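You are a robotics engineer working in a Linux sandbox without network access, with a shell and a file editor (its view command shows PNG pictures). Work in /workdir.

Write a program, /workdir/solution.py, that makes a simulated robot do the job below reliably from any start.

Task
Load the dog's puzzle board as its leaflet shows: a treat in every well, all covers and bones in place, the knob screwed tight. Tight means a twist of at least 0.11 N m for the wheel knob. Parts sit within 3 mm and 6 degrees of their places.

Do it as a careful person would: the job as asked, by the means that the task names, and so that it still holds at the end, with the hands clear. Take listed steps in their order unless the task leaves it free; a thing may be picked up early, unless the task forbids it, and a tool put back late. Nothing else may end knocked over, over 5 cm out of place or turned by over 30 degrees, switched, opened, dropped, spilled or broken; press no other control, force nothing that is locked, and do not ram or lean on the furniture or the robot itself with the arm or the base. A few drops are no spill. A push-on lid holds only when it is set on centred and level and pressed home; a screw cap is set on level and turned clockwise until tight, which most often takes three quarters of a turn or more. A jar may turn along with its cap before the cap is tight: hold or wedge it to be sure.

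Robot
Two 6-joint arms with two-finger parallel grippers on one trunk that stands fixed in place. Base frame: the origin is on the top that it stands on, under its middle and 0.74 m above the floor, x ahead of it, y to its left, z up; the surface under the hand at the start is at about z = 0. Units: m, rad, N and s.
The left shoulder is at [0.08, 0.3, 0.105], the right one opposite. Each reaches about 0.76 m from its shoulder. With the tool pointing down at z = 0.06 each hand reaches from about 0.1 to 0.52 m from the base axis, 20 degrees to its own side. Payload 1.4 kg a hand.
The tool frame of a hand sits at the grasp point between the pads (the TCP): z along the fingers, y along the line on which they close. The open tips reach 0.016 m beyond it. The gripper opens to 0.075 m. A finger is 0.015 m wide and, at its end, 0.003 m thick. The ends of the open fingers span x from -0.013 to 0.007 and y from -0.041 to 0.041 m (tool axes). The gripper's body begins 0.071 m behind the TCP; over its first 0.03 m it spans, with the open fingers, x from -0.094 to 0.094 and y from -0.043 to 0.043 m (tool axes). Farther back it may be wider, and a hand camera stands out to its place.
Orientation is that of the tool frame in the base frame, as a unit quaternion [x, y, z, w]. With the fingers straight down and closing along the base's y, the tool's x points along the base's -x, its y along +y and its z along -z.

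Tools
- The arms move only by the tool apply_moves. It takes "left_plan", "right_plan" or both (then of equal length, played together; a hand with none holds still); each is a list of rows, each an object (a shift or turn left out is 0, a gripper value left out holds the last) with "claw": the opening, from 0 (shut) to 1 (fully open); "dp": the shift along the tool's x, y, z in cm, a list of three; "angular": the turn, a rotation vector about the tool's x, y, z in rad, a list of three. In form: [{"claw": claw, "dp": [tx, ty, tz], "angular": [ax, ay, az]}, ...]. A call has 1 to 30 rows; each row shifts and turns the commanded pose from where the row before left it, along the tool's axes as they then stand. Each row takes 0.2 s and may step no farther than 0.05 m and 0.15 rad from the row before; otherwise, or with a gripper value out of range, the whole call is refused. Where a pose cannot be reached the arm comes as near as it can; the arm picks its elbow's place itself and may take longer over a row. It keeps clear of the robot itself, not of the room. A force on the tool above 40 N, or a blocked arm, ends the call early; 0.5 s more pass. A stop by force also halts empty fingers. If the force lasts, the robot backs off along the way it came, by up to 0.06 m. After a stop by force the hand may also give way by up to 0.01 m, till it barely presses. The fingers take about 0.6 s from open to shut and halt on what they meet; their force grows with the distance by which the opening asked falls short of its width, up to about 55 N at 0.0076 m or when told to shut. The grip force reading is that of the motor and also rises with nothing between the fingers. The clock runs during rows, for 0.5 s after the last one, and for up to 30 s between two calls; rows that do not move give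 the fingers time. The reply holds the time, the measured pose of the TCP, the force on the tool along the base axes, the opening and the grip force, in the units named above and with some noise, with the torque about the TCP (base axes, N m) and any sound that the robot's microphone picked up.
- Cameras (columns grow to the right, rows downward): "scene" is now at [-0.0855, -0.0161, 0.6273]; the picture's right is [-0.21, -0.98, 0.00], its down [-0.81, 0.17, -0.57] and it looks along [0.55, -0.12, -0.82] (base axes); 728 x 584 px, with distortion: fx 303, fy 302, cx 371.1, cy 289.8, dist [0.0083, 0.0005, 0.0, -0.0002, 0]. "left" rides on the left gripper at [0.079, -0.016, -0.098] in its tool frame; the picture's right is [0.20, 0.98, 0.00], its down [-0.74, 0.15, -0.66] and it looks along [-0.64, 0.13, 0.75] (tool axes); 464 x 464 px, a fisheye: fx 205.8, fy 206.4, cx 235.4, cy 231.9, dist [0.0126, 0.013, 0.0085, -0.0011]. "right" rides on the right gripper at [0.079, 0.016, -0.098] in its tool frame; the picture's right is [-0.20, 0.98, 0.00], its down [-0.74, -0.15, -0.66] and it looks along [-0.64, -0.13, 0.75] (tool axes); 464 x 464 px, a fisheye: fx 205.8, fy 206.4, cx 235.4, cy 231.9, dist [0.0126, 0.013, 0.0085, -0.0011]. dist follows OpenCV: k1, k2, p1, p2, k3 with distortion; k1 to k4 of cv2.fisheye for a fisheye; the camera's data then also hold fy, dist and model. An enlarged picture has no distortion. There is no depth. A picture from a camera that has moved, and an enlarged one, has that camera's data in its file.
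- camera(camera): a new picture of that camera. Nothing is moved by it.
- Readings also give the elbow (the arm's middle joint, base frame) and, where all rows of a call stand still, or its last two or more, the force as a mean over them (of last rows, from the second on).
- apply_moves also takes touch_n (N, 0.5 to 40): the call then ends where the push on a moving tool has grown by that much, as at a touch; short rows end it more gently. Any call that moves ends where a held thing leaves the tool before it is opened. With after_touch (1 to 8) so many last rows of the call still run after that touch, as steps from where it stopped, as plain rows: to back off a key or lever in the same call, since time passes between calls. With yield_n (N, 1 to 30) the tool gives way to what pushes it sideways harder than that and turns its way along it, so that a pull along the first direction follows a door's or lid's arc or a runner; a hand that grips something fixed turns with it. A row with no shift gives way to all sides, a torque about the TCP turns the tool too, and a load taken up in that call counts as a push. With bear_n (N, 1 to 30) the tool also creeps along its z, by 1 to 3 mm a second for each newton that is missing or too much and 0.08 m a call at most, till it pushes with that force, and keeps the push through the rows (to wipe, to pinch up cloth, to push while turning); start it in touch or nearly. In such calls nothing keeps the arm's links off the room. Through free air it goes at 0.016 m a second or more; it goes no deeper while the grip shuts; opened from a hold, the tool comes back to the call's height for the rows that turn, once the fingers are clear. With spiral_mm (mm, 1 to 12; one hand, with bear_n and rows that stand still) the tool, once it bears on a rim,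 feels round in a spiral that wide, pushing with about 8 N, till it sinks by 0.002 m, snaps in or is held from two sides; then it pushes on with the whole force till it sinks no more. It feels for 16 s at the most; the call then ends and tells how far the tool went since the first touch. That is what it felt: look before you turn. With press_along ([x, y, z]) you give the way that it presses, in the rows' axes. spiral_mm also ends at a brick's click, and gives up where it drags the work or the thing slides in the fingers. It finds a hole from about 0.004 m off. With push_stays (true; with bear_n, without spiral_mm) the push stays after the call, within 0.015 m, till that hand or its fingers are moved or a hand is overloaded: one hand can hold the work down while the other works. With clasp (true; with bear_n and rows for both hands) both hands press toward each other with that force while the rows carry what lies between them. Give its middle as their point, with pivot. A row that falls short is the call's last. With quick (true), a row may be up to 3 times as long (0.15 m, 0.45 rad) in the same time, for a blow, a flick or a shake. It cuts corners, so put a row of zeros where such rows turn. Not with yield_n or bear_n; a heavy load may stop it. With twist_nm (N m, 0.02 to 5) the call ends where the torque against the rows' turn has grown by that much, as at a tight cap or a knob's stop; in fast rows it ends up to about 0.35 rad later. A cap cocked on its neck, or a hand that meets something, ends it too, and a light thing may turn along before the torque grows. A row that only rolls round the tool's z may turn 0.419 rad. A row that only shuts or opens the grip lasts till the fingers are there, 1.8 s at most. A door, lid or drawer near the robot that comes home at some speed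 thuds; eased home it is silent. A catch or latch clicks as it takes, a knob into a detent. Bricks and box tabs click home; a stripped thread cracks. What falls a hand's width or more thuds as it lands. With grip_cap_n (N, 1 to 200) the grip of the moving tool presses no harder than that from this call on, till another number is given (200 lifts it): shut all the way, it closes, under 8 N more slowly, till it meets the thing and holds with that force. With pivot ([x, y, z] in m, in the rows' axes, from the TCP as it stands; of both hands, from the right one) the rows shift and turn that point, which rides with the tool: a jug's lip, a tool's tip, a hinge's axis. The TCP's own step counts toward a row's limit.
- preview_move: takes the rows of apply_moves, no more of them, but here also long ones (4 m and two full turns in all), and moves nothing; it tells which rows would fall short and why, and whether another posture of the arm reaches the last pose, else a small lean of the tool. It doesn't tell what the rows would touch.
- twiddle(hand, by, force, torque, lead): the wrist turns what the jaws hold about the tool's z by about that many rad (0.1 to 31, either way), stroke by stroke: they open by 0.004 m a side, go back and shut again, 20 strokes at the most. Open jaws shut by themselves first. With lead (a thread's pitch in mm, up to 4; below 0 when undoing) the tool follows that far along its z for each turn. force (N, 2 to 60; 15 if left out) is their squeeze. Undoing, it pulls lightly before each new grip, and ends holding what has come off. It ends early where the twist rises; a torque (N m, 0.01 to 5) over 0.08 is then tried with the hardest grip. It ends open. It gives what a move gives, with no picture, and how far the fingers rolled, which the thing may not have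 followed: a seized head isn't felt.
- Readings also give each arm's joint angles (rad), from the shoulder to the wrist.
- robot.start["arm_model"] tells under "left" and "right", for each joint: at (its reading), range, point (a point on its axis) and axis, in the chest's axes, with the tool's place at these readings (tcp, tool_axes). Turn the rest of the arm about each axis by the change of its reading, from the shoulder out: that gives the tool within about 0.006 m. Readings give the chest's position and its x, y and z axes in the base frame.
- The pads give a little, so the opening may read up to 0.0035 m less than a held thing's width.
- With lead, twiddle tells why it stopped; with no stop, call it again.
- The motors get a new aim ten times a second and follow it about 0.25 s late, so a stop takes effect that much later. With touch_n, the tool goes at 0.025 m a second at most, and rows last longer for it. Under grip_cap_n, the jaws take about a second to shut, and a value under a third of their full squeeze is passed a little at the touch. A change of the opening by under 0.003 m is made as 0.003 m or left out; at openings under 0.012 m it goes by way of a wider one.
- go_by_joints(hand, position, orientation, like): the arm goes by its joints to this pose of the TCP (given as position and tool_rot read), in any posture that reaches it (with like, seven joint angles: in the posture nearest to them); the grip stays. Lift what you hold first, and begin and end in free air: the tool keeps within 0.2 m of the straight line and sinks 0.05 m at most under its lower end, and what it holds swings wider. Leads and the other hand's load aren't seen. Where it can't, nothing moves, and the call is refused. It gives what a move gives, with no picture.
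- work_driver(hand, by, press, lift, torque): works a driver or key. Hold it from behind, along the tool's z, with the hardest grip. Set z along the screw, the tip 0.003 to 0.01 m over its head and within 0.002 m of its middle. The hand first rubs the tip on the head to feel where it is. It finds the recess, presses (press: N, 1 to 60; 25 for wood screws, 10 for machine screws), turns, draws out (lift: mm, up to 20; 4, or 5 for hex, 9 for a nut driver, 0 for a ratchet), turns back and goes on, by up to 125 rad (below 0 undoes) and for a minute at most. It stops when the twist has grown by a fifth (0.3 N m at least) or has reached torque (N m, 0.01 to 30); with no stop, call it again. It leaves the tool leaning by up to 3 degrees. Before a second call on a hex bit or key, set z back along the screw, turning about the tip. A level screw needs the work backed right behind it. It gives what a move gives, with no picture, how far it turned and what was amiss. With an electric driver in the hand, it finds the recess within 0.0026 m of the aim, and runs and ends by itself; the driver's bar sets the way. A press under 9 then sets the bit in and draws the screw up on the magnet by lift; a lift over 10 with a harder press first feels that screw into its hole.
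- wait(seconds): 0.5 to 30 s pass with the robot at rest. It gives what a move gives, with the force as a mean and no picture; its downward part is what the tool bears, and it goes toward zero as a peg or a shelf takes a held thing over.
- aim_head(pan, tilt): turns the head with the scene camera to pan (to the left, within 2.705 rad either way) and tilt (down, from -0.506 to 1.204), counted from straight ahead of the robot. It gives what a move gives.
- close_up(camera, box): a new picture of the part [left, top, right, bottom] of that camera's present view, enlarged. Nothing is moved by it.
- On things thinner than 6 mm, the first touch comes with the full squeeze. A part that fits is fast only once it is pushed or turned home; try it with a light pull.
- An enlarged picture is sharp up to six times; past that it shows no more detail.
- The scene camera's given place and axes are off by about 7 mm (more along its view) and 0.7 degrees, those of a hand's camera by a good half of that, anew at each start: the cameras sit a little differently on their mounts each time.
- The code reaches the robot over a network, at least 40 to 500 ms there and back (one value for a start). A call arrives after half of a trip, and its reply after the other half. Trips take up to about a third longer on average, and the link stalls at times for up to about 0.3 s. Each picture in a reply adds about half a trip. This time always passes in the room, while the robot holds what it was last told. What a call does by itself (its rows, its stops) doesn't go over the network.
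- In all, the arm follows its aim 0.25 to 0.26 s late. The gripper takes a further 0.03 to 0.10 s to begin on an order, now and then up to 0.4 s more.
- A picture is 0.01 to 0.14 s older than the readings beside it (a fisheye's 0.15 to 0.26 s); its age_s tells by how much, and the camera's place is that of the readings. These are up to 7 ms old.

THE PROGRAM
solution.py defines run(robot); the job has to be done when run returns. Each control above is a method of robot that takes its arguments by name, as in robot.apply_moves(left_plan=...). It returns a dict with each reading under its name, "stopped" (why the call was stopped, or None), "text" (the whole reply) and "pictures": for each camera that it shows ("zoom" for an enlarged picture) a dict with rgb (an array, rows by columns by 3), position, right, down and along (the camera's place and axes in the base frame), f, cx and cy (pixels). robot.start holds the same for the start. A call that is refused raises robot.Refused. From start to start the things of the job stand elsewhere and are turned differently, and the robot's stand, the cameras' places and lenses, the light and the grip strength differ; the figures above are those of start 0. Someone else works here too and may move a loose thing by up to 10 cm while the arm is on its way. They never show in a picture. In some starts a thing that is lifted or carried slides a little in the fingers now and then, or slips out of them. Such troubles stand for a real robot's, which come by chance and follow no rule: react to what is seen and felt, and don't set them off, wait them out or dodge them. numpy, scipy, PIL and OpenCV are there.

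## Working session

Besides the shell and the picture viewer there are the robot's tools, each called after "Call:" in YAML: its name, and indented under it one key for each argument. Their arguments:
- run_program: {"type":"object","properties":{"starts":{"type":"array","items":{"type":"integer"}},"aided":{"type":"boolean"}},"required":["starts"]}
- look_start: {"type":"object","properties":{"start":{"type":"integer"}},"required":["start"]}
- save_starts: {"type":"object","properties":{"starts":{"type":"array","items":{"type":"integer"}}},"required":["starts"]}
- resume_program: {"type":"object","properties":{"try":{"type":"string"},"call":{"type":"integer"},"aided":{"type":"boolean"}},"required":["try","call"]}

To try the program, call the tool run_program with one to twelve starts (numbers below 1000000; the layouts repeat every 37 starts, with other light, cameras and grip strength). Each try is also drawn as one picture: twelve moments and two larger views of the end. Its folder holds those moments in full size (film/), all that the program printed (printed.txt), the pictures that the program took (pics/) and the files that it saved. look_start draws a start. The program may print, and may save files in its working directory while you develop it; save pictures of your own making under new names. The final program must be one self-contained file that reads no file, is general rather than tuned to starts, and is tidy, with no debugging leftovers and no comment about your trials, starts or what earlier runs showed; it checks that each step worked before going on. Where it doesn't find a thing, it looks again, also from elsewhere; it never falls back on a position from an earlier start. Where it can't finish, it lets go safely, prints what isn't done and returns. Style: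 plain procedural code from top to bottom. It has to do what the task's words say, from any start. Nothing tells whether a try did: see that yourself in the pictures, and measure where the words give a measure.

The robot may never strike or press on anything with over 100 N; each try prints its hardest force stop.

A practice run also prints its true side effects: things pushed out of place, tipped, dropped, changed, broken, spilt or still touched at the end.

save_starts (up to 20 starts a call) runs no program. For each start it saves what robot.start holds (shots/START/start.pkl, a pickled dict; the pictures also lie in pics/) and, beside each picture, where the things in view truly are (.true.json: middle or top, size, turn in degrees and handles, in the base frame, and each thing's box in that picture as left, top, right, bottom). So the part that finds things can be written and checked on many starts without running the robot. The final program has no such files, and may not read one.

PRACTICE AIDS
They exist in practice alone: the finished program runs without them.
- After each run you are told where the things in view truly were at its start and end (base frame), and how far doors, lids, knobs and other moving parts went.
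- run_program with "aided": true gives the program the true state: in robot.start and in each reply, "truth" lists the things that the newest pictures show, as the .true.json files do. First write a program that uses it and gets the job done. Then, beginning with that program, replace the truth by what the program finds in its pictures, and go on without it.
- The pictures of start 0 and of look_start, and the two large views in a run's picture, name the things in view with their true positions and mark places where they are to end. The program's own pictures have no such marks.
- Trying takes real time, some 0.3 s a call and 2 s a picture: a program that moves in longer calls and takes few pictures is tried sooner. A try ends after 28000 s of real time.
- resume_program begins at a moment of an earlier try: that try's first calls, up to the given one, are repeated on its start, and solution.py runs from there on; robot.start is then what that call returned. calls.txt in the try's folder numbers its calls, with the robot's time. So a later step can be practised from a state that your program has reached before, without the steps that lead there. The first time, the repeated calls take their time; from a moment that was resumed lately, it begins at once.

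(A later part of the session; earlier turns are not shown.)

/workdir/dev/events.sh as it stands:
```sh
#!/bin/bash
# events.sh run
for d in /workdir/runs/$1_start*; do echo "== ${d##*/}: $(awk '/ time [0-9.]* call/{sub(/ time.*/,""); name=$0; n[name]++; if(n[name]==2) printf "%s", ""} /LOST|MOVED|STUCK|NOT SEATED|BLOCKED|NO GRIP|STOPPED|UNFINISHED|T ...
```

Call:
run_program:
  starts: [23,29,57,58,59,61,62,63,64,65,67,68]
  aided: true

```text
start 23: the program ran to its end; ended at 1202 s after 771 calls; force stops 0; side effects: none; picture: runs/034_start23/film.png
truly, at the start (base frame, m): puzzle board middle [0.386, 0.148, 0.033], turned -94.0 degrees; dog treat middle [0.467, 0.423, 0.01], turned -84.0 degrees; dog treat middle [0.512, 0.455, 0.01], turned -61.0 degrees; dog treat middle [0.506, 0.509, 0.01], turned -38.0 degrees; dog treat middle [0.456, 0.532, 0.01], turned -15.0 degrees; dog treat middle [0.411, 0.5, 0.01], turned 8.0 degrees; dog treat middle [0.417, 0.445, 0.01], turned 31.0 degrees; dog treat middle [0.462, 0.477, 0.01], turned 54.0 degrees; puzzle wheel middle [0.416, -0.234, 0.011], turned 165.0 degrees; hiding cup middle [0.538, 0.204, 0.021], turned -13.0 degrees; hiding cup middle [0.212, 0.241, 0.021], turned 0.0 degrees; puzzle slider middle [0.489, -0.097, 0.014], turned 165.0 degrees; locking bone middle [0.195, -0.156, 0.011], turned -21.0 degrees; puzzle slider middle [0.367, -0.073, 0.014], turned -96.0 degrees; locking bone middle [0.259, -0.262, 0.011], turned 161.0 degrees; wheel knob middle [0.153, 0.019, 0.011], turned 22.0 degrees
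truly, at the end (base frame, m): puzzle board middle [0.385, 0.148, 0.033], turned -93.0 degrees; puzzle wheel middle [0.392, 0.239, 0.044], turned -93.0 degrees; hiding cup middle [0.343, 0.142, 0.047], turned -17.0 degrees; hiding cup middle [0.426, 0.137, 0.047], turned -1.0 degrees; puzzle slider middle [0.404, 0.021, 0.04], turned 87.0 degrees; locking bone middle [0.355, 0.082, 0.037], turned -93.0 degrees; puzzle slider middle [0.407, 0.077, 0.04], turned -93.0 degrees; locking bone middle [0.35, 0.023, 0.037], turned -94.0 degrees; wheel knob middle [0.391, 0.24, 0.066], turned -41.0 degrees

start 29: the program ran to its end; ended at 1050 s after 686 calls; force stops 0; side effects: none; picture: runs/034_start29/film.png
truly, at the start (base frame, m): puzzle board middle [0.349, 0.045, 0.033], turned -91.0 degrees; dog treat middle [0.407, 0.341, 0.01], turned -100.0 degrees; dog treat middle [0.459, 0.359, 0.01], turned -77.0 degrees; dog treat middle [0.469, 0.413, 0.01], turned -54.0 degrees; dog treat middle [0.427, 0.449, 0.01], turned -31.0 degrees; dog treat middle [0.375, 0.43, 0.01], turned -8.0 degrees; dog treat middle [0.365, 0.376, 0.01], turned 15.0 degrees; dog treat middle [0.417, 0.395, 0.01], turned 38.0 degrees; puzzle wheel middle [0.527, -0.313, 0.011], turned -173.0 degrees; hiding cup middle [0.242, 0.339, 0.021], turned 61.0 degrees; hiding cup middle [0.2, 0.106, 0.021], turned -6.0 degrees; puzzle slider middle [0.161, 0.021, 0.014], turned 152.0 degrees; locking bone middle [0.13, -0.134, 0.011], turned 123.0 degrees; puzzle slider middle [0.208, -0.093, 0.014], turned 61.0 degrees; locking bone middle [0.328, -0.364, 0.011], turned -95.0 degrees; wheel knob middle [0.533, 0.037, 0.011], turned 134.0 degrees
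truly, at the end (base frame, m): puzzle board middle [0.349, 0.045, 0.033], turned -91.0 degrees; dog treat middle [0.373, -0.081, 0.018], turned -147.0 degrees; dog treat middle [0.373, -0.024, 0.018], turned -55.0 degrees; puzzle wheel middle [0.352, 0.137, 0.044], turned -92.0 degrees; hiding cup middle [0.306, 0.037, 0.047], turned 77.0 degrees; hiding cup middle [0.391, 0.035, 0.047], turned -160.0 degrees; puzzle slider middle [0.374, -0.024, 0.04], turned 89.0 degrees; locking bone middle [0.318, -0.082, 0.037], turned 88.0 degrees; puzzle slider middle [0.373, -0.082, 0.04], turned -91.0 degrees; locking bone middle [0.321, -0.022, 0.037], turned -91.0 degrees; wheel knob middle [0.351, 0.137, 0.066], turned 133.0 degrees

start 57: the program ran to its end; ended at 1597 s after 829 calls; force stops 0; side effects: none; picture: runs/034_start57/film.png
truly, at the start (base frame, m): puzzle board middle [0.356, -0.142, 0.033], turned 86.0 degrees; dog treat middle [0.438, 0.229, 0.01], turned -77.0 degrees; dog treat middle [0.478, 0.266, 0.01], turned -54.0 degrees; dog treat middle [0.466, 0.32, 0.01], turned -31.0 degrees; dog treat middle [0.413, 0.336, 0.01], turned -8.0 degrees; dog treat middle [0.373, 0.298, 0.01], turned 15.0 degrees; dog treat middle [0.385, 0.245, 0.01], turned 38.0 degrees; dog treat middle [0.426, 0.282, 0.01], turned 61.0 degrees; puzzle wheel middle [0.474, -0.443, 0.011], turned -70.0 degrees; hiding cup middle [0.166, 0.104, 0.021], turned 118.0 degrees; hiding cup middle [0.434, 0.098, 0.021], turned -133.0 degrees; puzzle slider middle [0.173, -0.017, 0.014], turned -121.0 degrees; locking bone middle [0.516, -0.091, 0.011], turned 142.0 degrees; puzzle slider middle [0.074, -0.137, 0.014], turned -22.0 degrees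; locking bone middle [0.323, -0.405, 0.011], turned -11.0 degrees; wheel knob middle [0.529, -0.172, 0.011], turned -86.0 degrees
truly, at the end (base frame, m): puzzle board middle [0.291, -0.078, 0.033], turned 86.0 degrees; dog treat middle [0.272, 0.052, 0.018], turned -122.0 degrees; puzzle wheel middle [0.284, -0.17, 0.044], turned 87.0 degrees; hiding cup middle [0.334, -0.073, 0.047], turned 101.0 degrees; hiding cup middle [0.248, -0.067, 0.047], turned -135.0 degrees; puzzle slider middle [0.268, -0.008, 0.04], turned -94.0 degrees; locking bone middle [0.326, 0.046, 0.037], turned -94.0 degrees; puzzle slider middle [0.272, 0.05, 0.04], turned 87.0 degrees; locking bone middle [0.323, -0.012, 0.037], turned 86.0 degrees; wheel knob middle [0.285, -0.17, 0.066], turned 153.0 degrees

start 58: the program ran to its end; ended at 1203 s after 716 calls; force stops 0; side effects: none; picture: runs/034_start58/film.png
truly, at the start (base frame, m): puzzle board middle [0.36, 0.26, 0.033], turned -90.0 degrees; dog treat middle [0.321, 0.53, 0.01], turned -110.0 degrees; dog treat middle [0.375, 0.54, 0.01], turned -87.0 degrees; dog treat middle [0.394, 0.591, 0.01], turned -64.0 degrees; dog treat middle [0.359, 0.634, 0.01], turned -41.0 degrees; dog treat middle [0.304, 0.624, 0.01], turned -18.0 degrees; dog treat middle [0.285, 0.572, 0.01], turned 5.0 degrees; dog treat middle [0.34, 0.582, 0.01], turned 28.0 degrees; puzzle wheel middle [0.378, -0.127, 0.011], turned -45.0 degrees; hiding cup middle [0.524, 0.178, 0.021], turned 118.0 degrees; hiding cup middle [0.501, 0.281, 0.021], turned -133.0 degrees; puzzle slider middle [0.367, 0.021, 0.014], turned 31.0 degrees; locking bone middle [0.515, -0.046, 0.011], turned -22.0 degrees; puzzle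 slider middle [0.174, 0.271, 0.014], turned 3.0 degrees; locking bone middle [0.138, -0.08, 0.011], turned 49.0 degrees; wheel knob middle [0.449, 0.046, 0.011], turned 107.0 degrees
truly, at the end (base frame, m): puzzle board middle [0.36, 0.26, 0.033], turned -90.0 degrees; puzzle wheel middle [0.36, 0.352, 0.044], turned -90.0 degrees; hiding cup middle [0.319, 0.252, 0.047], turned 118.0 degrees; hiding cup middle [0.402, 0.251, 0.047], turned -133.0 degrees; puzzle slider middle [0.387, 0.191, 0.04], turned 90.0 degrees; locking bone middle [0.335, 0.135, 0.037], turned 90.0 degrees; puzzle slider middle [0.387, 0.134, 0.04], turned -91.0 degrees; locking bone middle [0.334, 0.191, 0.037], turned -90.0 degrees; wheel knob middle [0.36, 0.352, 0.066], turned -172.0 degrees

start 59: the program ran to its end; ended at 1068 s after 682 calls; force stops 0; side effects: none; picture: runs/034_start59/film.png
truly, at the start (base frame, m): puzzle board middle [0.368, -0.036, 0.033], turned -92.0 degrees; dog treat middle [0.4, 0.205, 0.01], turned -90.0 degrees; dog treat middle [0.448, 0.232, 0.01], turned -67.0 degrees; dog treat middle [0.448, 0.287, 0.01], turned -44.0 degrees; dog treat middle [0.4, 0.315, 0.01], turned -21.0 degrees; dog treat middle [0.352, 0.287, 0.01], turned 2.0 degrees; dog treat middle [0.352, 0.232, 0.01], turned 25.0 degrees; dog treat middle [0.4, 0.26, 0.01], turned 48.0 degrees; puzzle wheel middle [0.545, -0.392, 0.011], turned 116.0 degrees; hiding cup middle [0.224, 0.168, 0.021], turned 105.0 degrees; hiding cup middle [0.531, 0.1, 0.021], turned -71.0 degrees; puzzle slider middle [0.224, -0.21, 0.014], turned -137.0 degrees; locking bone middle [0.205, 0.003, 0.011], turned 4.0 degrees; puzzle slider middle [0.337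, -0.393, 0.014], turned 15.0 degrees; locking bone middle [0.266, -0.306, 0.011], turned -147.0 degrees; wheel knob middle [0.235, -0.093, 0.011], turned -90.0 degrees
truly, at the end (base frame, m): puzzle board middle [0.368, -0.036, 0.033], turned -92.0 degrees; dog treat middle [0.391, -0.163, 0.018], turned 41.0 degrees; dog treat middle [0.391, -0.103, 0.018], turned -132.0 degrees; puzzle wheel middle [0.371, 0.056, 0.044], turned -92.0 degrees; hiding cup middle [0.41, -0.045, 0.047], turned 63.0 degrees; hiding cup middle [0.327, -0.042, 0.047], turned -103.0 degrees; puzzle slider middle [0.393, -0.104, 0.04], turned 88.0 degrees; locking bone middle [0.34, -0.103, 0.037], turned 88.0 degrees; puzzle slider middle [0.391, -0.162, 0.04], turned 88.0 degrees; locking bone middle [0.336, -0.16, 0.037], turned -92.0 degrees; wheel knob middle [0.371, 0.056, 0.066], turned -91.0 degrees

start 61: the program ran to its end; ended at 1041 s after 669 calls; force stops 0; side effects: none; picture: runs/034_start61/film.png
truly, at the start (base frame, m): puzzle board middle [0.309, 0.093, 0.033], turned -88.0 degrees; dog treat middle [0.283, 0.405, 0.01], turned -75.0 degrees; dog treat middle [0.322, 0.444, 0.01], turned -52.0 degrees; dog treat middle [0.307, 0.497, 0.01], turned -29.0 degrees; dog treat middle [0.254, 0.511, 0.01], turned -6.0 degrees; dog treat middle [0.216, 0.472, 0.01], turned 17.0 degrees; dog treat middle [0.23, 0.419, 0.01], turned 40.0 degrees; dog treat middle [0.269, 0.458, 0.01], turned 63.0 degrees; puzzle wheel middle [0.519, -0.203, 0.011], turned 136.0 degrees; hiding cup middle [0.462, 0.32, 0.021], turned 118.0 degrees; hiding cup middle [0.449, 0.068, 0.021], turned -159.0 degrees; puzzle slider middle [0.36, -0.321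, 0.014], turned -8.0 degrees; locking bone middle [0.278, -0.174, 0.011], turned -103.0 degrees; puzzle slider middle [0.242, -0.282, 0.014], turned -142.0 degrees; locking bone middle [0.047, -0.117, 0.011], turned -168.0 degrees; wheel knob middle [0.151, 0.01, 0.011], turned -37.0 degrees
truly, at the end (base frame, m): puzzle board middle [0.309, 0.093, 0.033], turned -88.0 degrees; puzzle wheel middle [0.305, 0.186, 0.044], turned -88.0 degrees; hiding cup middle [0.351, 0.086, 0.047], turned 119.0 degrees; hiding cup middle [0.267, 0.083, 0.047], turned -178.0 degrees; puzzle slider middle [0.338, 0.027, 0.04], turned 92.0 degrees; locking bone middle [0.286, -0.032, 0.037], turned -88.0 degrees; puzzle slider middle [0.34, -0.032, 0.04], turned -88.0 degrees; locking bone middle [0.284, 0.025, 0.037], turned 92.0 degrees; wheel knob middle [0.306, 0.185, 0.066], turned -37.0 degrees

start 62: the program ran to its end; ended at 996 s after 638 calls; force stops 0; side effects: none; picture: runs/034_start62/film.png
truly, at the start (base frame, m): puzzle board middle [0.244, -0.037, 0.033], turned -5.0 degrees; dog treat middle [0.426, 0.161, 0.01], turned -102.0 degrees; dog treat middle [0.478, 0.178, 0.01], turned -79.0 degrees; dog treat middle [0.489, 0.232, 0.01], turned -56.0 degrees; dog treat middle [0.448, 0.269, 0.01], turned -33.0 degrees; dog treat middle [0.396, 0.251, 0.01], turned -10.0 degrees; dog treat middle [0.385, 0.198, 0.01], turned 13.0 degrees; dog treat middle [0.437, 0.215, 0.01], turned 36.0 degrees; puzzle wheel middle [0.359, -0.503, 0.011], turned -89.0 degrees; hiding cup middle [0.521, -0.013, 0.021], turned 175.0 degrees; hiding cup middle [0.485, -0.212, 0.021], turned -1.0 degrees; puzzle slider middle [0.584, -0.439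, 0.014], turned 64.0 degrees; locking bone middle [0.297, -0.352, 0.011], turned 7.0 degrees; puzzle slider middle [0.326, -0.224, 0.014], turned 77.0 degrees; locking bone middle [0.228, -0.433, 0.011], turned -21.0 degrees; wheel knob middle [0.481, -0.276, 0.011], turned 110.0 degrees
truly, at the end (base frame, m): puzzle board middle [0.244, -0.037, 0.033], turned -5.0 degrees; dog treat middle [0.247, -0.079, 0.018], turned -74.0 degrees; dog treat middle [0.371, -0.023, 0.018], turned -46.0 degrees; dog treat middle [0.313, -0.017, 0.018], turned -28.0 degrees; dog treat middle [0.254, 0.005, 0.018], turned 41.0 degrees; puzzle wheel middle [0.152, -0.027, 0.044], turned -5.0 degrees; hiding cup middle [0.248, -0.079, 0.047], turned 179.0 degrees; hiding cup middle [0.255, 0.004, 0.047], turned 3.0 degrees; puzzle slider middle [0.372, -0.022, 0.04], turned 174.0 degrees; locking bone middle [0.308, -0.07, 0.037], turned -6.0 degrees; puzzle slider middle [0.314, -0.016, 0.04], turned 176.0 degrees; locking bone middle [0.367, -0.075, 0.037], turned -5.0 degrees; wheel knob middle [0.152, -0.028, 0.066], turned 135.0 degrees

start 63: the program ran to its end; ended at 1191 s after 734 calls; force stops 0; side effects: none; picture: runs/034_start63/film.png
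truly, at the start (base frame, m): puzzle board middle [0.333, 0.073, 0.033], turned -93.0 degrees; dog treat middle [0.271, 0.339, 0.01], turned -113.0 degrees; dog treat middle [0.326, 0.346, 0.01], turned -90.0 degrees; dog treat middle [0.348, 0.397, 0.01], turned -67.0 degrees; dog treat middle [0.315, 0.441, 0.01], turned -44.0 degrees; dog treat middle [0.26, 0.434, 0.01], turned -21.0 degrees; dog treat middle [0.238, 0.383, 0.01], turned 2.0 degrees; dog treat middle [0.293, 0.39, 0.01], turned 25.0 degrees; puzzle wheel middle [0.265, -0.332, 0.011], turned 122.0 degrees; hiding cup middle [0.498, 0.1, 0.021], turned 18.0 degrees; hiding cup middle [0.482, -0.007, 0.021], turned -90.0 degrees; puzzle slider middle [0.193, -0.132, 0.014], turned -9.0 degrees; locking bone middle [0.446, -0.222, 0.011], turned -141.0 degrees; puzzle slider middle [0.17, 0.047, 0.014], turned 13.0 degrees; locking bone middle [0.51, -0.117, 0.011], turned -19.0 degrees; wheel knob middle [0.486, -0.324, 0.011], turned 112.0 degrees
truly, at the end (base frame, m): puzzle board middle [0.333, 0.073, 0.033], turned -93.0 degrees; dog treat middle [0.29, 0.067, 0.018], turned -72.0 degrees; dog treat middle [0.352, -0.055, 0.018], turned -139.0 degrees; dog treat middle [0.354, 0.004, 0.018], turned -136.0 degrees; puzzle wheel middle [0.339, 0.165, 0.044], turned -94.0 degrees; hiding cup middle [0.375, 0.062, 0.047], turned 2.0 degrees; hiding cup middle [0.292, 0.068, 0.047], turned -65.0 degrees; puzzle slider middle [0.353, -0.055, 0.04], turned -93.0 degrees; locking bone middle [0.302, 0.005, 0.037], turned -93.0 degrees; puzzle slider middle [0.356, 0.004, 0.04], turned -93.0 degrees; locking bone middle [0.299, -0.051, 0.037], turned 86.0 degrees; wheel knob middle [0.338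, 0.164, 0.066], turned -172.0 degrees

start 64: the program ran to its end; ended at 1095 s after 706 calls; force stops 0; side effects: none; picture: runs/034_start64/film.png
truly, at the start (base frame, m): puzzle board middle [0.293, 0.021, 0.033], turned 179.0 degrees; dog treat middle [0.324, 0.333, 0.01], turned -122.0 degrees; dog treat middle [0.379, 0.331, 0.01], turned -99.0 degrees; dog treat middle [0.408, 0.378, 0.01], turned -76.0 degrees; dog treat middle [0.382, 0.426, 0.01], turned -53.0 degrees; dog treat middle [0.327, 0.428, 0.01], turned -30.0 degrees; dog treat middle [0.298, 0.381, 0.01], turned -7.0 degrees; dog treat middle [0.353, 0.38, 0.01], turned 16.0 degrees; puzzle wheel middle [0.492, -0.188, 0.011], turned -177.0 degrees; hiding cup middle [0.358, 0.192, 0.021], turned 143.0 degrees; hiding cup middle [0.472, 0.196, 0.021], turned -107.0 degrees; puzzle slider middle [0.315, -0.208, 0.014], turned -169.0 degrees; locking bone middle [0.157, -0.233, 0.011], turned -49.0 degrees; puzzle slider middle [0.359, -0.322, 0.014], turned 12.0 degrees; locking bone middle [0.203, -0.339, 0.011], turned -102.0 degrees; wheel knob middle [0.528, 0.007, 0.011], turned 26.0 degrees
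truly, at the end (base frame, m): puzzle board middle [0.294, 0.02, 0.033], turned 179.0 degrees; puzzle wheel middle [0.386, 0.019, 0.044], turned 179.0 degrees; hiding cup middle [0.287, 0.063, 0.047], turned 142.0 degrees; hiding cup middle [0.285, -0.022, 0.047], turned -148.0 degrees; puzzle slider middle [0.225, -0.004, 0.04], turned 179.0 degrees; locking bone middle [0.169, 0.049, 0.037], turned -1.0 degrees; puzzle slider middle [0.168, -0.005, 0.04], turned -1.0 degrees; locking bone middle [0.227, 0.048, 0.037], turned -1.0 degrees; wheel knob middle [0.386, 0.019, 0.066], turned 24.0 degrees

start 65: the program ran to its end; ended at 1207 s after 721 calls; force stops 0; side effects: none; picture: runs/034_start65/film.png
truly, at the start (base frame, m): puzzle board middle [0.364, -0.066, 0.033], turned -90.0 degrees; dog treat middle [0.452, 0.202, 0.01], turned -69.0 degrees; dog treat middle [0.486, 0.245, 0.01], turned -46.0 degrees; dog treat middle [0.467, 0.296, 0.01], turned -23.0 degrees; dog treat middle [0.412, 0.304, 0.01], turned 0.0 degrees; dog treat middle [0.378, 0.261, 0.01], turned 23.0 degrees; dog treat middle [0.398, 0.21, 0.01], turned 46.0 degrees; dog treat middle [0.432, 0.253, 0.01], turned 69.0 degrees; puzzle wheel middle [0.229, -0.335, 0.011], turned 17.0 degrees; hiding cup middle [0.259, 0.194, 0.021], turned -96.0 degrees; hiding cup middle [0.508, -0.303, 0.021], turned 135.0 degrees; puzzle slider middle [0.212, -0.126, 0.014], turned 62.0 degrees; locking bone middle [0.411, -0.315, 0.011], turned 35.0 degrees; puzzle slider middle [0.286, -0.502, 0.014], turned 17.0 degrees; locking bone middle [0.401, -0.475, 0.011], turned 70.0 degrees; wheel knob middle [0.53, -0.174, 0.011], turned -160.0 degrees
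truly, at the end (base frame, m): puzzle board middle [0.364, -0.066, 0.033], turned -90.0 degrees; dog treat middle [0.391, -0.134, 0.018], turned -149.0 degrees; dog treat middle [0.391, -0.192, 0.018], turned -111.0 degrees; puzzle wheel middle [0.363, 0.026, 0.044], turned -90.0 degrees; hiding cup middle [0.322, -0.075, 0.047], turned -45.0 degrees; hiding cup middle [0.406, -0.074, 0.047], turned 166.0 degrees; puzzle slider middle [0.39, -0.134, 0.04], turned -90.0 degrees; locking bone middle [0.336, -0.135, 0.037], turned 90.0 degrees; puzzle slider middle [0.391, -0.192, 0.04], turned 90.0 degrees; locking bone middle [0.337, -0.192, 0.037], turned 90.0 degrees; wheel knob middle [0.363, 0.026, 0.066], turned -168.0 degrees

start 67: the program ran to its end; ended at 1321 s after 688 calls; force stops 0; side effects: none; picture: runs/034_start67/film.png
truly, at the start (base frame, m): puzzle board middle [0.36, 0.26, 0.033], turned -90.0 degrees; dog treat middle [0.352, 0.527, 0.01], turned -101.0 degrees; dog treat middle [0.404, 0.545, 0.01], turned -78.0 degrees; dog treat middle [0.415, 0.599, 0.01], turned -55.0 degrees; dog treat middle [0.373, 0.635, 0.01], turned -32.0 degrees; dog treat middle [0.321, 0.617, 0.01], turned -9.0 degrees; dog treat middle [0.311, 0.563, 0.01], turned 14.0 degrees; dog treat middle [0.363, 0.581, 0.01], turned 37.0 degrees; puzzle wheel middle [0.515, -0.115, 0.011], turned -90.0 degrees; hiding cup middle [0.209, 0.135, 0.021], turned 159.0 degrees; hiding cup middle [0.504, 0.273, 0.021], turned 87.0 degrees; puzzle slider middle [0.329, -0.176, 0.014], turned -54.0 degrees; locking bone middle [0.117, -0.034, 0.011], turned 96.0 degrees; puzzle slider middle [0.523, 0.022, 0.014], turned -176.0 degrees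; locking bone middle [0.402, -0.007, 0.011], turned 173.0 degrees; wheel knob middle [0.529, 0.413, 0.011], turned -115.0 degrees
truly, at the end (base frame, m): puzzle board middle [0.36, 0.26, 0.033], turned -90.0 degrees; puzzle wheel middle [0.36, 0.352, 0.044], turned -90.0 degrees; hiding cup middle [0.402, 0.252, 0.047], turned 159.0 degrees; hiding cup middle [0.318, 0.252, 0.047], turned 87.0 degrees; puzzle slider middle [0.387, 0.191, 0.04], turned -90.0 degrees; locking bone middle [0.334, 0.19, 0.037], turned 90.0 degrees; puzzle slider middle [0.386, 0.134, 0.04], turned -90.0 degrees; locking bone middle [0.334, 0.135, 0.037], turned 90.0 degrees; wheel knob middle [0.36, 0.352, 0.066], turned -61.0 degrees

start 68: the program ran to its end; ended at 1121 s after 721 calls; force stops 0; side effects: none; picture: runs/034_start68/film.png
truly, at the start (base frame, m): puzzle board middle [0.281, 0.034, 0.033], turned -166.0 degrees; dog treat middle [0.409, 0.347, 0.01], turned -66.0 degrees; dog treat middle [0.441, 0.392, 0.01], turned -43.0 degrees; dog treat middle [0.418, 0.442, 0.01], turned -20.0 degrees; dog treat middle [0.363, 0.447, 0.01], turned 3.0 degrees; dog treat middle [0.331, 0.403, 0.01], turned 26.0 degrees; dog treat middle [0.354, 0.352, 0.01], turned 49.0 degrees; dog treat middle [0.386, 0.397, 0.01], turned 72.0 degrees; puzzle wheel middle [0.549, -0.26, 0.011], turned 115.0 degrees; hiding cup middle [0.439, 0.22, 0.021], turned 178.0 degrees; hiding cup middle [0.54, 0.045, 0.021], turned -13.0 degrees; puzzle slider middle [0.289, -0.367, 0.014], turned -16.0 degrees; locking bone middle [0.278, -0.233, 0.011], turned -170.0 degrees; puzzle slider middle [0.125, -0.221, 0.014], turned 110.0 degrees; locking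 bone middle [0.17, -0.157, 0.011], turned -83.0 degrees; wheel knob middle [0.501, -0.112, 0.011], turned -93.0 degrees
truly, at the end (base frame, m): puzzle board middle [0.281, 0.034, 0.033], turned -166.0 degrees; puzzle wheel middle [0.37, 0.057, 0.044], turned -165.0 degrees; hiding cup middle [0.283, -0.009, 0.047], turned -178.0 degrees; hiding cup middle [0.263, 0.072, 0.047], turned -9.0 degrees; puzzle slider middle [0.222, -0.009, 0.04], turned -166.0 degrees; locking bone middle [0.208, 0.043, 0.037], turned -166.0 degrees; puzzle slider middle [0.165, -0.023, 0.04], turned -165.0 degrees; locking bone middle [0.152, 0.03, 0.037], turned -166.0 degrees; wheel knob middle [0.37, 0.057, 0.066], turned -19.0 degrees
```

```bash
cd /workdir && cp dev/final_033.py solution.py && dev/events.sh 034 120; cat runs/034*/printed.txt; for r in runs/034*; do echo -n "${r##*_}: "; grep stroke $r/log.txt | tail -1 | cut -c1-90; done
```

```text
== 034_start23: 
   treat 7: NO GRIP treat
   wheel: STOPPED apply_moves 405.7 stopped in row 4 (right hand): the held thing left the tool; the commanded pose is now the me
   wheel: LOST wheel 0.0 [ 426.1 -208.07 70.64]
   knob: STOPPED apply_moves 809.2 stopped in row 8 (left hand): the torque grew by the amount asked; the commanded pose is now 
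      2    bone 2: NOT SEATED bone 2
   rounds: bone 2 x2 wheel x3 treat 7 x2
== 034_start29: 
   knob: STOPPED apply_moves 772.0 stopped in row 21 (right hand): the torque grew by the amount asked; the commanded pose is no
   rounds:
== 034_start57: 
   knob: STOPPED apply_moves 994.5 stopped in row 17 (right hand): the torque grew by the amount asked; the commanded pose is no
      2    slider 2: STUCK slider 2
   rounds: treat 2 x2
== 034_start58: 
   wheel: MOVED wheel [ 75.41 -21.29 0.55]
   knob: STOPPED apply_moves 791.1 stopped in row 10 (left hand): the torque grew by the amount asked; the commanded pose is now
      2    audit: NOT SEATED wheel
   rounds: wheel x4
== 034_start59: 
   knob: STOPPED apply_moves 753.5 stopped in row 10 (left hand): the torque grew by the amount asked; the commanded pose is now
   rounds: treat 7 x2
== 034_start61: 
   knob: STOPPED apply_moves 736.1 stopped in row 24 (left hand): the torque grew by the amount asked; the commanded pose is now
   rounds: wheel x2
== 034_start62: 
   knob: STOPPED apply_moves 701.4 stopped in row 7 (right hand): the torque grew by the amount asked; the commanded pose is now
   slider 2: STOPPED apply_moves 871.3 stopped in row 2 (right hand): the held thing left the tool; the commanded pose is now the me
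   slider 2: NO GRIP slider
   rounds: slider 2 x2
== 034_start63: 
   knob: STOPPED apply_moves 809.6 stopped in row 12 (left hand): the torque grew by the amount asked; the commanded pose is now
   rounds: wheel x2 knob x2
== 034_start64: 
   treat 7: NO GRIP treat
   treat 7: MOVED treat [ 49.89 -26.05 0.53]
   knob: STOPPED apply_moves 796.2 stopped in row 3 (right hand): the torque grew by the amount asked; the commanded pose is now
   rounds: treat 7 x3
== 034_start65: 
   knob: STOPPED apply_moves 864.8 stopped in row 15 (right hand): the torque grew by the amount asked; the commanded pose is no
   rounds: treat 6 x2 treat 7 x2
== 034_start67: 
   knob: STOPPED apply_moves 908.5 stopped in row 5 (left hand): the torque grew by the amount asked; the commanded pose is now 
   rounds: wheel x2 slider 1 x2
== 034_start68: 
   wheel: MOVED wheel [ 49.01 -73.95 -0.03]
   knob: STOPPED apply_moves 821.9 stopped in row 10 (right hand): the torque grew by the amount asked; the commanded pose is no
   rounds: wheel x2
start23:      stroke 5 of 60 turns 6.04 felt 0.35 0.25 [-0.6, -0.8, -0.2] vs [8.8, 2.4, -0.2, 0.0]
start29:      stroke 15 of 60 turns 6.07 felt 0.47 0.24 [-1.6, -2.9, 0.6] vs [6.5, -13.5, 0.0, 0.0]
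start57:      stroke 30 of 60 turns 6.1 felt 0.3 0.24 [-0.4, 1.9, 0.8] vs [9.0, 13.3, -1.4, 0.0]
start58:      stroke 20 of 60 turns 6.11 felt 0.39 0.24 [0.1, -0.4, -0.5] vs [-8.2, -1.9, 0.6, 0.0]
start59:      stroke 15 of 60 turns 6.1 felt 0.28 0.22 [1.2, -1.2, 1.5] vs [4.4, -3.4, -0.5, 0.0]
start61:      stroke 30 of 60 turns 6.12 felt 0.4 0.24 [-0.4, -0.5, 0.8] vs [6.7, 2.3, -0.7, 0.0]
start62:      stroke 5 of 60 turns 6.03 felt 0.25 0.24 [0.1, 1.8, -0.7] vs [-7.7, -0.7, -0.4, 0.0]
start63:      stroke 20 of 60 turns 6.07 felt 0.28 0.23 [1.6, -0.6, -0.2] vs [7.1, -8.3, 0.7, 0.0]
start64:      stroke 5 of 60 turns 6.13 felt 0.27 0.21 [0.3, -0.3, 0.1] vs [8.3, 0.6, -3.2, 0.0]
start65:      stroke 5 of 60 turns 6.01 felt 0.3 0.24 [-1.8, -2.2, -0.4] vs [-10.8, 2.3, 1.4, 0.0]
start67:      stroke 30 of 60 turns 6.1 felt 0.33 0.26 [-1.6, -0.6, -0.2] vs [-0.8, 7.2, -0.4, 0.0]
start68:      stroke 30 of 60 turns 6.12 felt 0.26 0.24 [0.8, 0.5, 0.8] vs [4.1, 3.7, 0.2, 0.0]
```

```bash
cd /workdir && for r in runs/034*; do echo "${r##*_}: $(grep 'check.*bone' $r/log.txt | awk '{printf "%s/%s:%s ", $2,$4,$5}')"; done; sed -n '/^def colour/,/^def across/p' src/b_vision.py | head -120
```

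```text
start23: left/1:0.62 right/2:0.95 left/2:0.7 left/2:0.55 scene/1:0.86 scene/2:1.0 
start29: right/1:0.9 right/2:0.94 scene/1:0.84 scene/2:0.95 
start57: right/1:0.97 right/2:0.96 scene/1:0.86 scene/2:0.86 
start58: left/1:0.83 right/2:0.83 scene/1:0.99 scene/2:0.98 scene/1:0.99 scene/2:0.98 
start59: right/1:0.87 right/2:0.97 scene/1:0.82 scene/2:0.89 
start61: left/1:0.62 right/2:0.82 scene/1:0.8 scene/2:0.9 
start62: right/1:0.9 right/2:0.92 scene/1:0.96 scene/2:0.97 
start63: right/1:0.9 right/2:0.93 scene/1:0.89 scene/2:0.93 
start64: right/1:0.88 left/2:0.73 scene/1:0.93 scene/2:0.94 
start65: right/1:0.86 right/2:0.9 scene/1:0.78 scene/2:0.93 
start67: left/1:0.72 left/2:0.83 scene/1:0.94 scene/2:0.99 
start68: right/1:0.8 right/2:0.82 scene/1:0.98 scene/2:0.96 
def colour(pic, kind):
    """How much each pixel has the colour of a kind of thing, from 0 to 1."""
    kind = sort_of(kind)
    if kind not in pic:
        red, green, blue = np.moveaxis(pic['soft'], 2, 0)
        hue, sat, warm, value = pic['hue'], pic['sat'], pic['warm'], pic['value']
        if kind == 'wheel':
            match = ramp(green / np.maximum(red, blue), 1.02, 1.25) * ramp(blue / red, 0.6, 0.85) * ramp(value, 15, 25)
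        elif kind == 'slider':
            match = ramp(blue / red, 1.15, 1.6) * ramp(blue / green, 1.05, 1.25)
        elif kind == 'knob':
            match = warm * ramp(hue, 0.2, 0.12) * ramp(sat, 0.35, 0.48)
        elif kind == 'cup':
            match = warm * ramp(hue, 0.2, 0.27) * ramp(sat, 0.66, 0.76) * ramp(value, 40, 65)
        elif kind == 'treat':
            match = warm * ramp(hue, 0.1, 0.17) * ramp(hue, 0.38, 0.31) * ramp(sat, 0.35, 0.48) * ramp(sat, 0.9, 0.82)
        elif kind == 'bone':
            match = ramp(sat, 0.36, 0.2) * ramp(value, 70, 100)
        elif kind == 'table':
            match = warm * ramp(hue, 0.2, 0.26) * ramp(sat, 0.3, 0.4) * ramp(sat, 0.85, 0.78) * ramp(value, 35, 50)
        elif kind == 'board':
            match = warm * ramp(hue, 0.45, 0.52) * ramp(sat, 0.2, 0.3) * ramp(value, 60, 90)
        else:
            match = warm * ramp(hue, 0.2, 0.27) * ramp(hue, 0.85, 0.75) * ramp(sat, 0.2, 0.3)
        pic[kind] = match.astype(np.float32)
    return pic[kind]


def outline_colour(pic, kind):
    """An image that falls at a part's outline, also where its side mirrors what lies next to it."""
    if sort_of(kind) == 'knob':
        return colour(pic, kind) - colour(pic, 'wheel')
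    if sort_of(kind) == 'slider':
        shaded = ramp(pic['soft'][..., 2] / pic['soft'][..., 0], 0.7, 0.95) * ramp(pic['value'], 110, 80)
        return np.maximum(colour(pic, kind), 0.6 * shaded)
    return colour(pic, kind)


def cast_gains(raw):
    """The gains that give the wooden top, which fills most of the picture, its known colour."""
    rgb = cv2.GaussianBlur(raw['rgb'].astype(np.float32), (0, 0), 2).reshape(-1, 3) + 1
    ratios = rgb[:, 1:] / rgb[:, :1]
    wood = (rgb[:, 0] > 70) & (ratios[:, 0] > 0.5) & (ratios[:, 0] < 0.8) & (ratios[:, 1] > 0.28) & (ratios[:, 1] < 0.63)
    wood &= ratios[:, 0] - ratios[:, 1] < 0.53 * (1 - ratios[:, 1])
    if wood.sum() < 2000:
        return np.ones(3)
    return np.r_[1, np.array([0.655, 0.435]) / np.median(ratios[wood], 0)]


# ---------------------------------------------------------------- edge fitting

def slope_of(pic, T, points, normals):
    """The pixels of the points and how they move along their normals with each twist of T."""
    uv = project(pic, apply(T, points))
    steps = np.concatenate([np.broadcast_to(np.eye(3)[:, None], (3, len(points), 3)),
                            np.cross(np.eye(3)[:, None], points[None])])
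    moved = project(pic, apply(T, points + 1e-5 * steps))
    return uv, ((moved - uv) * normals).sum(2).T / 1e-5


def across(uv, normals, reach):
```

```bash
cd /workdir && sed -n '/^bone 2/,$p' runs/034_start23/log.txt | grep -v "settle\|travel\|  miss \[.*\] \[" | cut -c1-170 | head -60; echo ======; sed -n '/^slider 2/,/^bone 1/p' runs/034_start57/log.txt | grep -v "settle\|travel\|  miss \[.*\] \[\|  board " | cut -c1-130 | head -70
```

```text
bone 2 time 1105.5 call 699
  plan bone right 0.33 tilt 8.0 turn 180.0 from [ 272.42 -259.74   -0.03] via False
    spot bone right [ 274.02 -258.14] 0.0 fit 1.0 vs [15.0, 2.7, 0.6, 0.5]
    near look 0.99 [ 0.35 -0.78 -0.12] vs [15.4, 1.9, 0.5, 0.2]
    gripped 50.3 17.9
      board 146 148 [ 0.06 -0.81  0.15 -0.03  0.08  0.18]
      held search 0.68 0.68
      held 0.68 [-0.54  0.23  0.23  0.14  0.94  0.13]
     miss [ 1.3   0.84 16.87  0.15 -0.92 -0.09]
      board 133 141 [ 0.88  0.97  0.43 -0.    0.12 -0.15]
      held 0.78 [-0.05 -0.02  0.02  0.01 -0.25 -0.02]
     miss [-0.98 -1.08  0.01  0.01  0.49  0.17]
      board 135 137 [-0.11  0.43  0.19 -0.02  0.02  0.01]
      held 0.81 [ 0.12 -0.06 -0.21  0.11  0.29  0.06]
     miss [ 0.71 -0.53 -0.67  0.   -0.25  0.03]
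      board 136 137 [-0.02 -0.51  0.05  0.01  0.09 -0.02]
      held 0.78 [-0.09  0.05  0.15 -0.02 -0.16 -0.04]
     miss [ 0.13  0.01 -0.05  0.07 -0.08  0.01]
      pressed [1.69 1.19 6.73] [2.6, 2.6, 3.7]
      board 122 123 [ 0.06  0.49  0.12 -0.02  0.1  -0.05]
      held 0.81 [-0.12  0.02  0.04 -0.04 -0.49 -0.  ]
     miss [-1.39  1.9   1.03 -0.26  0.45  0.02]
      board 166 171 [-0.48 -1.17  0.53 -0.05  0.05  0.07]
     check right bone 2 0.95 [-1.5   1.93  0.31  0.17  0.01 -0.05] vs [9.9, 3.4, 0.8, 0.9]
   NOT SEATED bone 2
bone 2 time 1153.2 call 734
  plan bone left 0.83 tilt 8.0 turn -0.0 from [362.91  28.42  26.31] via False
      board 182 202 [-0.78  1.01  0.05 -0.18 -0.02 -0.04]
     check left bone 2 0.7 [-1.38  1.92  0.63  0.09  0.02 -0.01] vs [11.0, 4.0, 0.7, 0.9]
   NOT SEATED bone 2
    near look 0.69 [-0.81 -0.43 -0.08] vs [10.2, 3.6, 0.5, 0.8]
    gripped 50.2 17.4
      board 172 187 [ 0.87 -0.93 -0.04 -0.08  0.02 -0.05]
      held 0.85 [ 0.45  0.43  0.19 -0.08  0.99 -0.25]
     miss [-1.84  1.73 30.69 -0.3   1.28 -0.32]
      board 139 159 [-0.02  0.02  0.06 -0.18  0.01 -0.11]
      held 0.77 [-0.15  0.04  0.28 -0.01  0.46  0.01]
     miss [-0.39 -0.23  0.51  0.29  0.47 -0.02]
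      pressed [0.03 0.3  7.04] [1.3, -1.3, 3.7]
      board 137 178 [-0.87  0.73  0.03 -0.17 -0.01  0.32]
      held search 0.55 0.56
      held 0.55 [ 0.01 -0.02 -0.04 -0.16 -0.2  -0.19]
        [ held 304 ]
     miss [ 0.22 -0.58  1.33  0.12 -0.37 -0.3 ]
      board 166 185 [ 0.4   0.07  0.16 -0.38 -0.03 -0.  ]
     check left bone 2 0.55 [ 0.35 -0.76  0.51  0.11 -0.03 -0.16] vs [11.1, 4.1, 0.7, 0.9]
        [ check 305 ]
audit time 1190.6 call 759
  board from head 0.75
  survey board vs [9.9, 3.6, 0.0, -0.0] tray [465. 480.] 96.0
  walls (np.float64(-0.8), np.float64(0.6500000000000012))
  survey found {'treat': 7, 'wheel': 1, 'knob': 1, 'cup': 2, 'slider': 2, 'bone': 2}
     check scene wheel 0.99 [0.17 0.66 0.28 0.07 0.05 0.75] vs [8.5, 4.3, 0.3, 0.7]
     check scene knob 1.0 [-0.17  0.48 -0.09 -0.11  0.02 -0.  ] vs [9.3, 3.6, -0.1, 0.0]
     covers 0.82 [ 0.26 -0.22 -0.16 -0.11  0.04  0.  ]
     check scene cup 1 1.0 [0. 0. 0. 0. 0. 0.] vs [10.5, 4.4, 0.0, 0.0]
     covers 0.79 [ 0.3   1.06 -0.1  -0.05 -0.06  0.  ]
     check scene cup 2 1.0 [0. 0. 0. 0. 0. 0.] vs [9.6, 3.8, 0.0, 0.0]
     covers 0.36 [ 2.37  0.33 -0.    0.01  0.    0.14]
     check scene slider 1 1.0 [0. 0. 0. 0. 0. 0.] vs [10.8, 5.3, 0.0, -0.0]
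======
slider 2 time 1237.8 call 617
  plan slider right 0.72 tilt 8.0 turn -110.0 from [  82.18 -136.35    1.96] via False
    spot slider right [  84.18 -137.35] 0.0 fit 0.99 vs [10.0, -0.5, 0.7, 2.1]
    near look 0.96 [ 0.63  0.25 -0.24] vs [10.6, -0.2, 0.4, 2.1]
    gripped 16.0 16.1
      held 0.87 [-0.02 -0.83  0.68  0.06  0.35  0.36]
     miss [-1.35  0.14 19.24  0.4   0.18  0.35]
      held 0.89 [ 0.12 -0.49 -0.78  0.45 -1.01  0.04]
     miss [-2.31 -0.16  2.71 -1.21  0.27 -0.06]
      held 0.92 [ 0.01 -0.1  -0.2   0.1  -0.4  -0.12]
     miss [-0.41 -1.11 -0.64 -0.34  0.07 -0.04]
      held 0.94 [-0.03  0.03  0.07  0.05 -0.1   0.05]
     miss [-2.01 -0.12  1.37 -0.16  0.15  0.4 ]
      held 0.93 [0.05 0.11 0.31 0.22 0.93 0.28]
     miss [-0.07 -0.12  1.67  0.74 -0.65  0.76]
      pressed [ 0.12  1.55 11.62] [-0.4, -0.6, 3.1]
      held 0.95 [ 0.07  0.4   1.1  -0.52 -1.6  -0.4 ]
     miss [-1.34  0.65  6.03  1.67  0.96  0.32]
      pressed [ 1.05 -0.81 12.46] [-2.9, -2.6, 4.1]
      held search 0.41 1.0
      held 1.0 [  1.46   1.35   1.7    1.56 -13.7   -1.54]
     miss [  0.42  -4.13   7.91 -12.2    3.49  -1.13]
      pressed [ 9.83  0.67 14.84] [0.3, -3.2, 3.9]
      held 0.93 [ 0.2  -0.06 -0.28 -0.05  0.51 -0.19]
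     miss [-0.07 13.82  7.34  2.87  0.52 -0.77]
      pressed [ 6.37  3.32 16.22] [0.9, -1.0, 4.5]
      held 0.92 [ 0.25 -0.66 -0.83  0.32 -1.37 -0.4 ]
     miss [-4.81  8.67  7.89  2.95  1.68  0.22]
   STUCK slider 2
      held 0.92 [ 0.25 -0.69 -0.92  0.33 -1.26 -0.48]
     miss [-5.5   6.86  0.47  1.09  1.58 -0.2 ]
      held 1.0 [-0.48 -0.19 -0.16  0.22 -1.47  0.16]
     miss [ 0.73 -0.05 -0.04 -1.51  0.14 -0.07]
      held 1.0 [ 0.05  0.57  1.13 -0.18  0.84  0.03]
     miss [ 0.08 -1.01  0.78  0.84  0.25  0.3 ]
      held 0.99 [ 0.06  0.01  0.17 -0.08  0.35 -0.09]
     miss [-0.03 -0.69  0.47  0.12 -0.23  0.04]
      pressed [ 2.16  1.57 12.84] [-0.6, 1.8, 5.1]
      held 0.96 [ 0.52 -0.13 -0.01 -0.13 -0.46 -0.01]
     miss [-2.33  2.93  7.55  1.43  0.79  0.  ]
      pressed [ 2.63 -1.33 14.41] [-1.2, -0.7, 3.6]
      held 1.0 [ 1.03 -0.17 -0.47  0.29 -1.33 -0.55]
     miss [ 2.87  5.33  7.63  2.7  -0.78  0.34]
      pressed [ 2.37  4.18 15.28] [-2.0, -2.4, 4.6]
      held 0.89 [ 0.81  0.11  0.    0.1  -1.54 -0.51]
     miss [-4.96  4.33  7.32  2.98  1.74 -0.47]
      pressed [ 3.91  1.89 15.26] [-2.4, -2.7, 3.3]
      held 0.88 [ 0.95  0.    0.01  0.09 -1.32 -0.55]
     miss [-2.69  4.62  7.37  2.9   1.14 -0.78]
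   STUCK slider 2
      held 1.0 [ 0.9   0.01  0.12  0.07 -1.39 -0.59]
     miss [-1.89  2.99  1.25  1.38  0.96 -1.34]
      held 0.99 [-0.17  0.01  0.15 -0.02 -0.63 -0.11]
     miss [ 0.09 -0.84 -0.74 -0.77  0.1  -0.08]
      held 1.0 [ 0.01 -0.03 -0.02 -0.01  0.08 -0.07]
     miss [ 0.35  0.4   0.76  0.19 -0.09 -0.19]
      pressed [ 1.73  2.16 13.07] [1.0, 1.9, 4.0]
      held 1.0 [ 0.09  0.    0.12 -0.01 -0.42 -0.02]
     miss [-2.05  1.52  8.2   1.36  0.83 -0.23]
      pressed [ 1.75  1.27 14.74] [-2.3, -2.3, 4.3]
      held 0.99 [ 0.31 -0.17  0.03 -0.07 -0.71 -0.08]
     miss [-2.7   2.66  7.37  2.39  1.5   0.09]
      pressed [-0.05 -1.57 12.04] [-2.7, -3.8, 3.3]
      held 0.95 [ 2.24  0.2   0.73 -0.02 -1.6  -0.55]
     miss [ 1.53 -0.79  4.12  0.97 -0.46  0.22]
      pressed [ 1.11 -0.44 11.62] [-0.8, 6.6, 4.6]
      held 1.0 [ 2.15  0.25  0.64 -0.06 -1.33 -0.63]
     miss [1.65 2.99 3.53 2.55 0.02 0.26]
      pressed [4.13 0.1  0.88] [1.1, 1.1, 0.1]
      pressed [1.04 1.41 0.79] [1.0, 1.0, 0.1]
```

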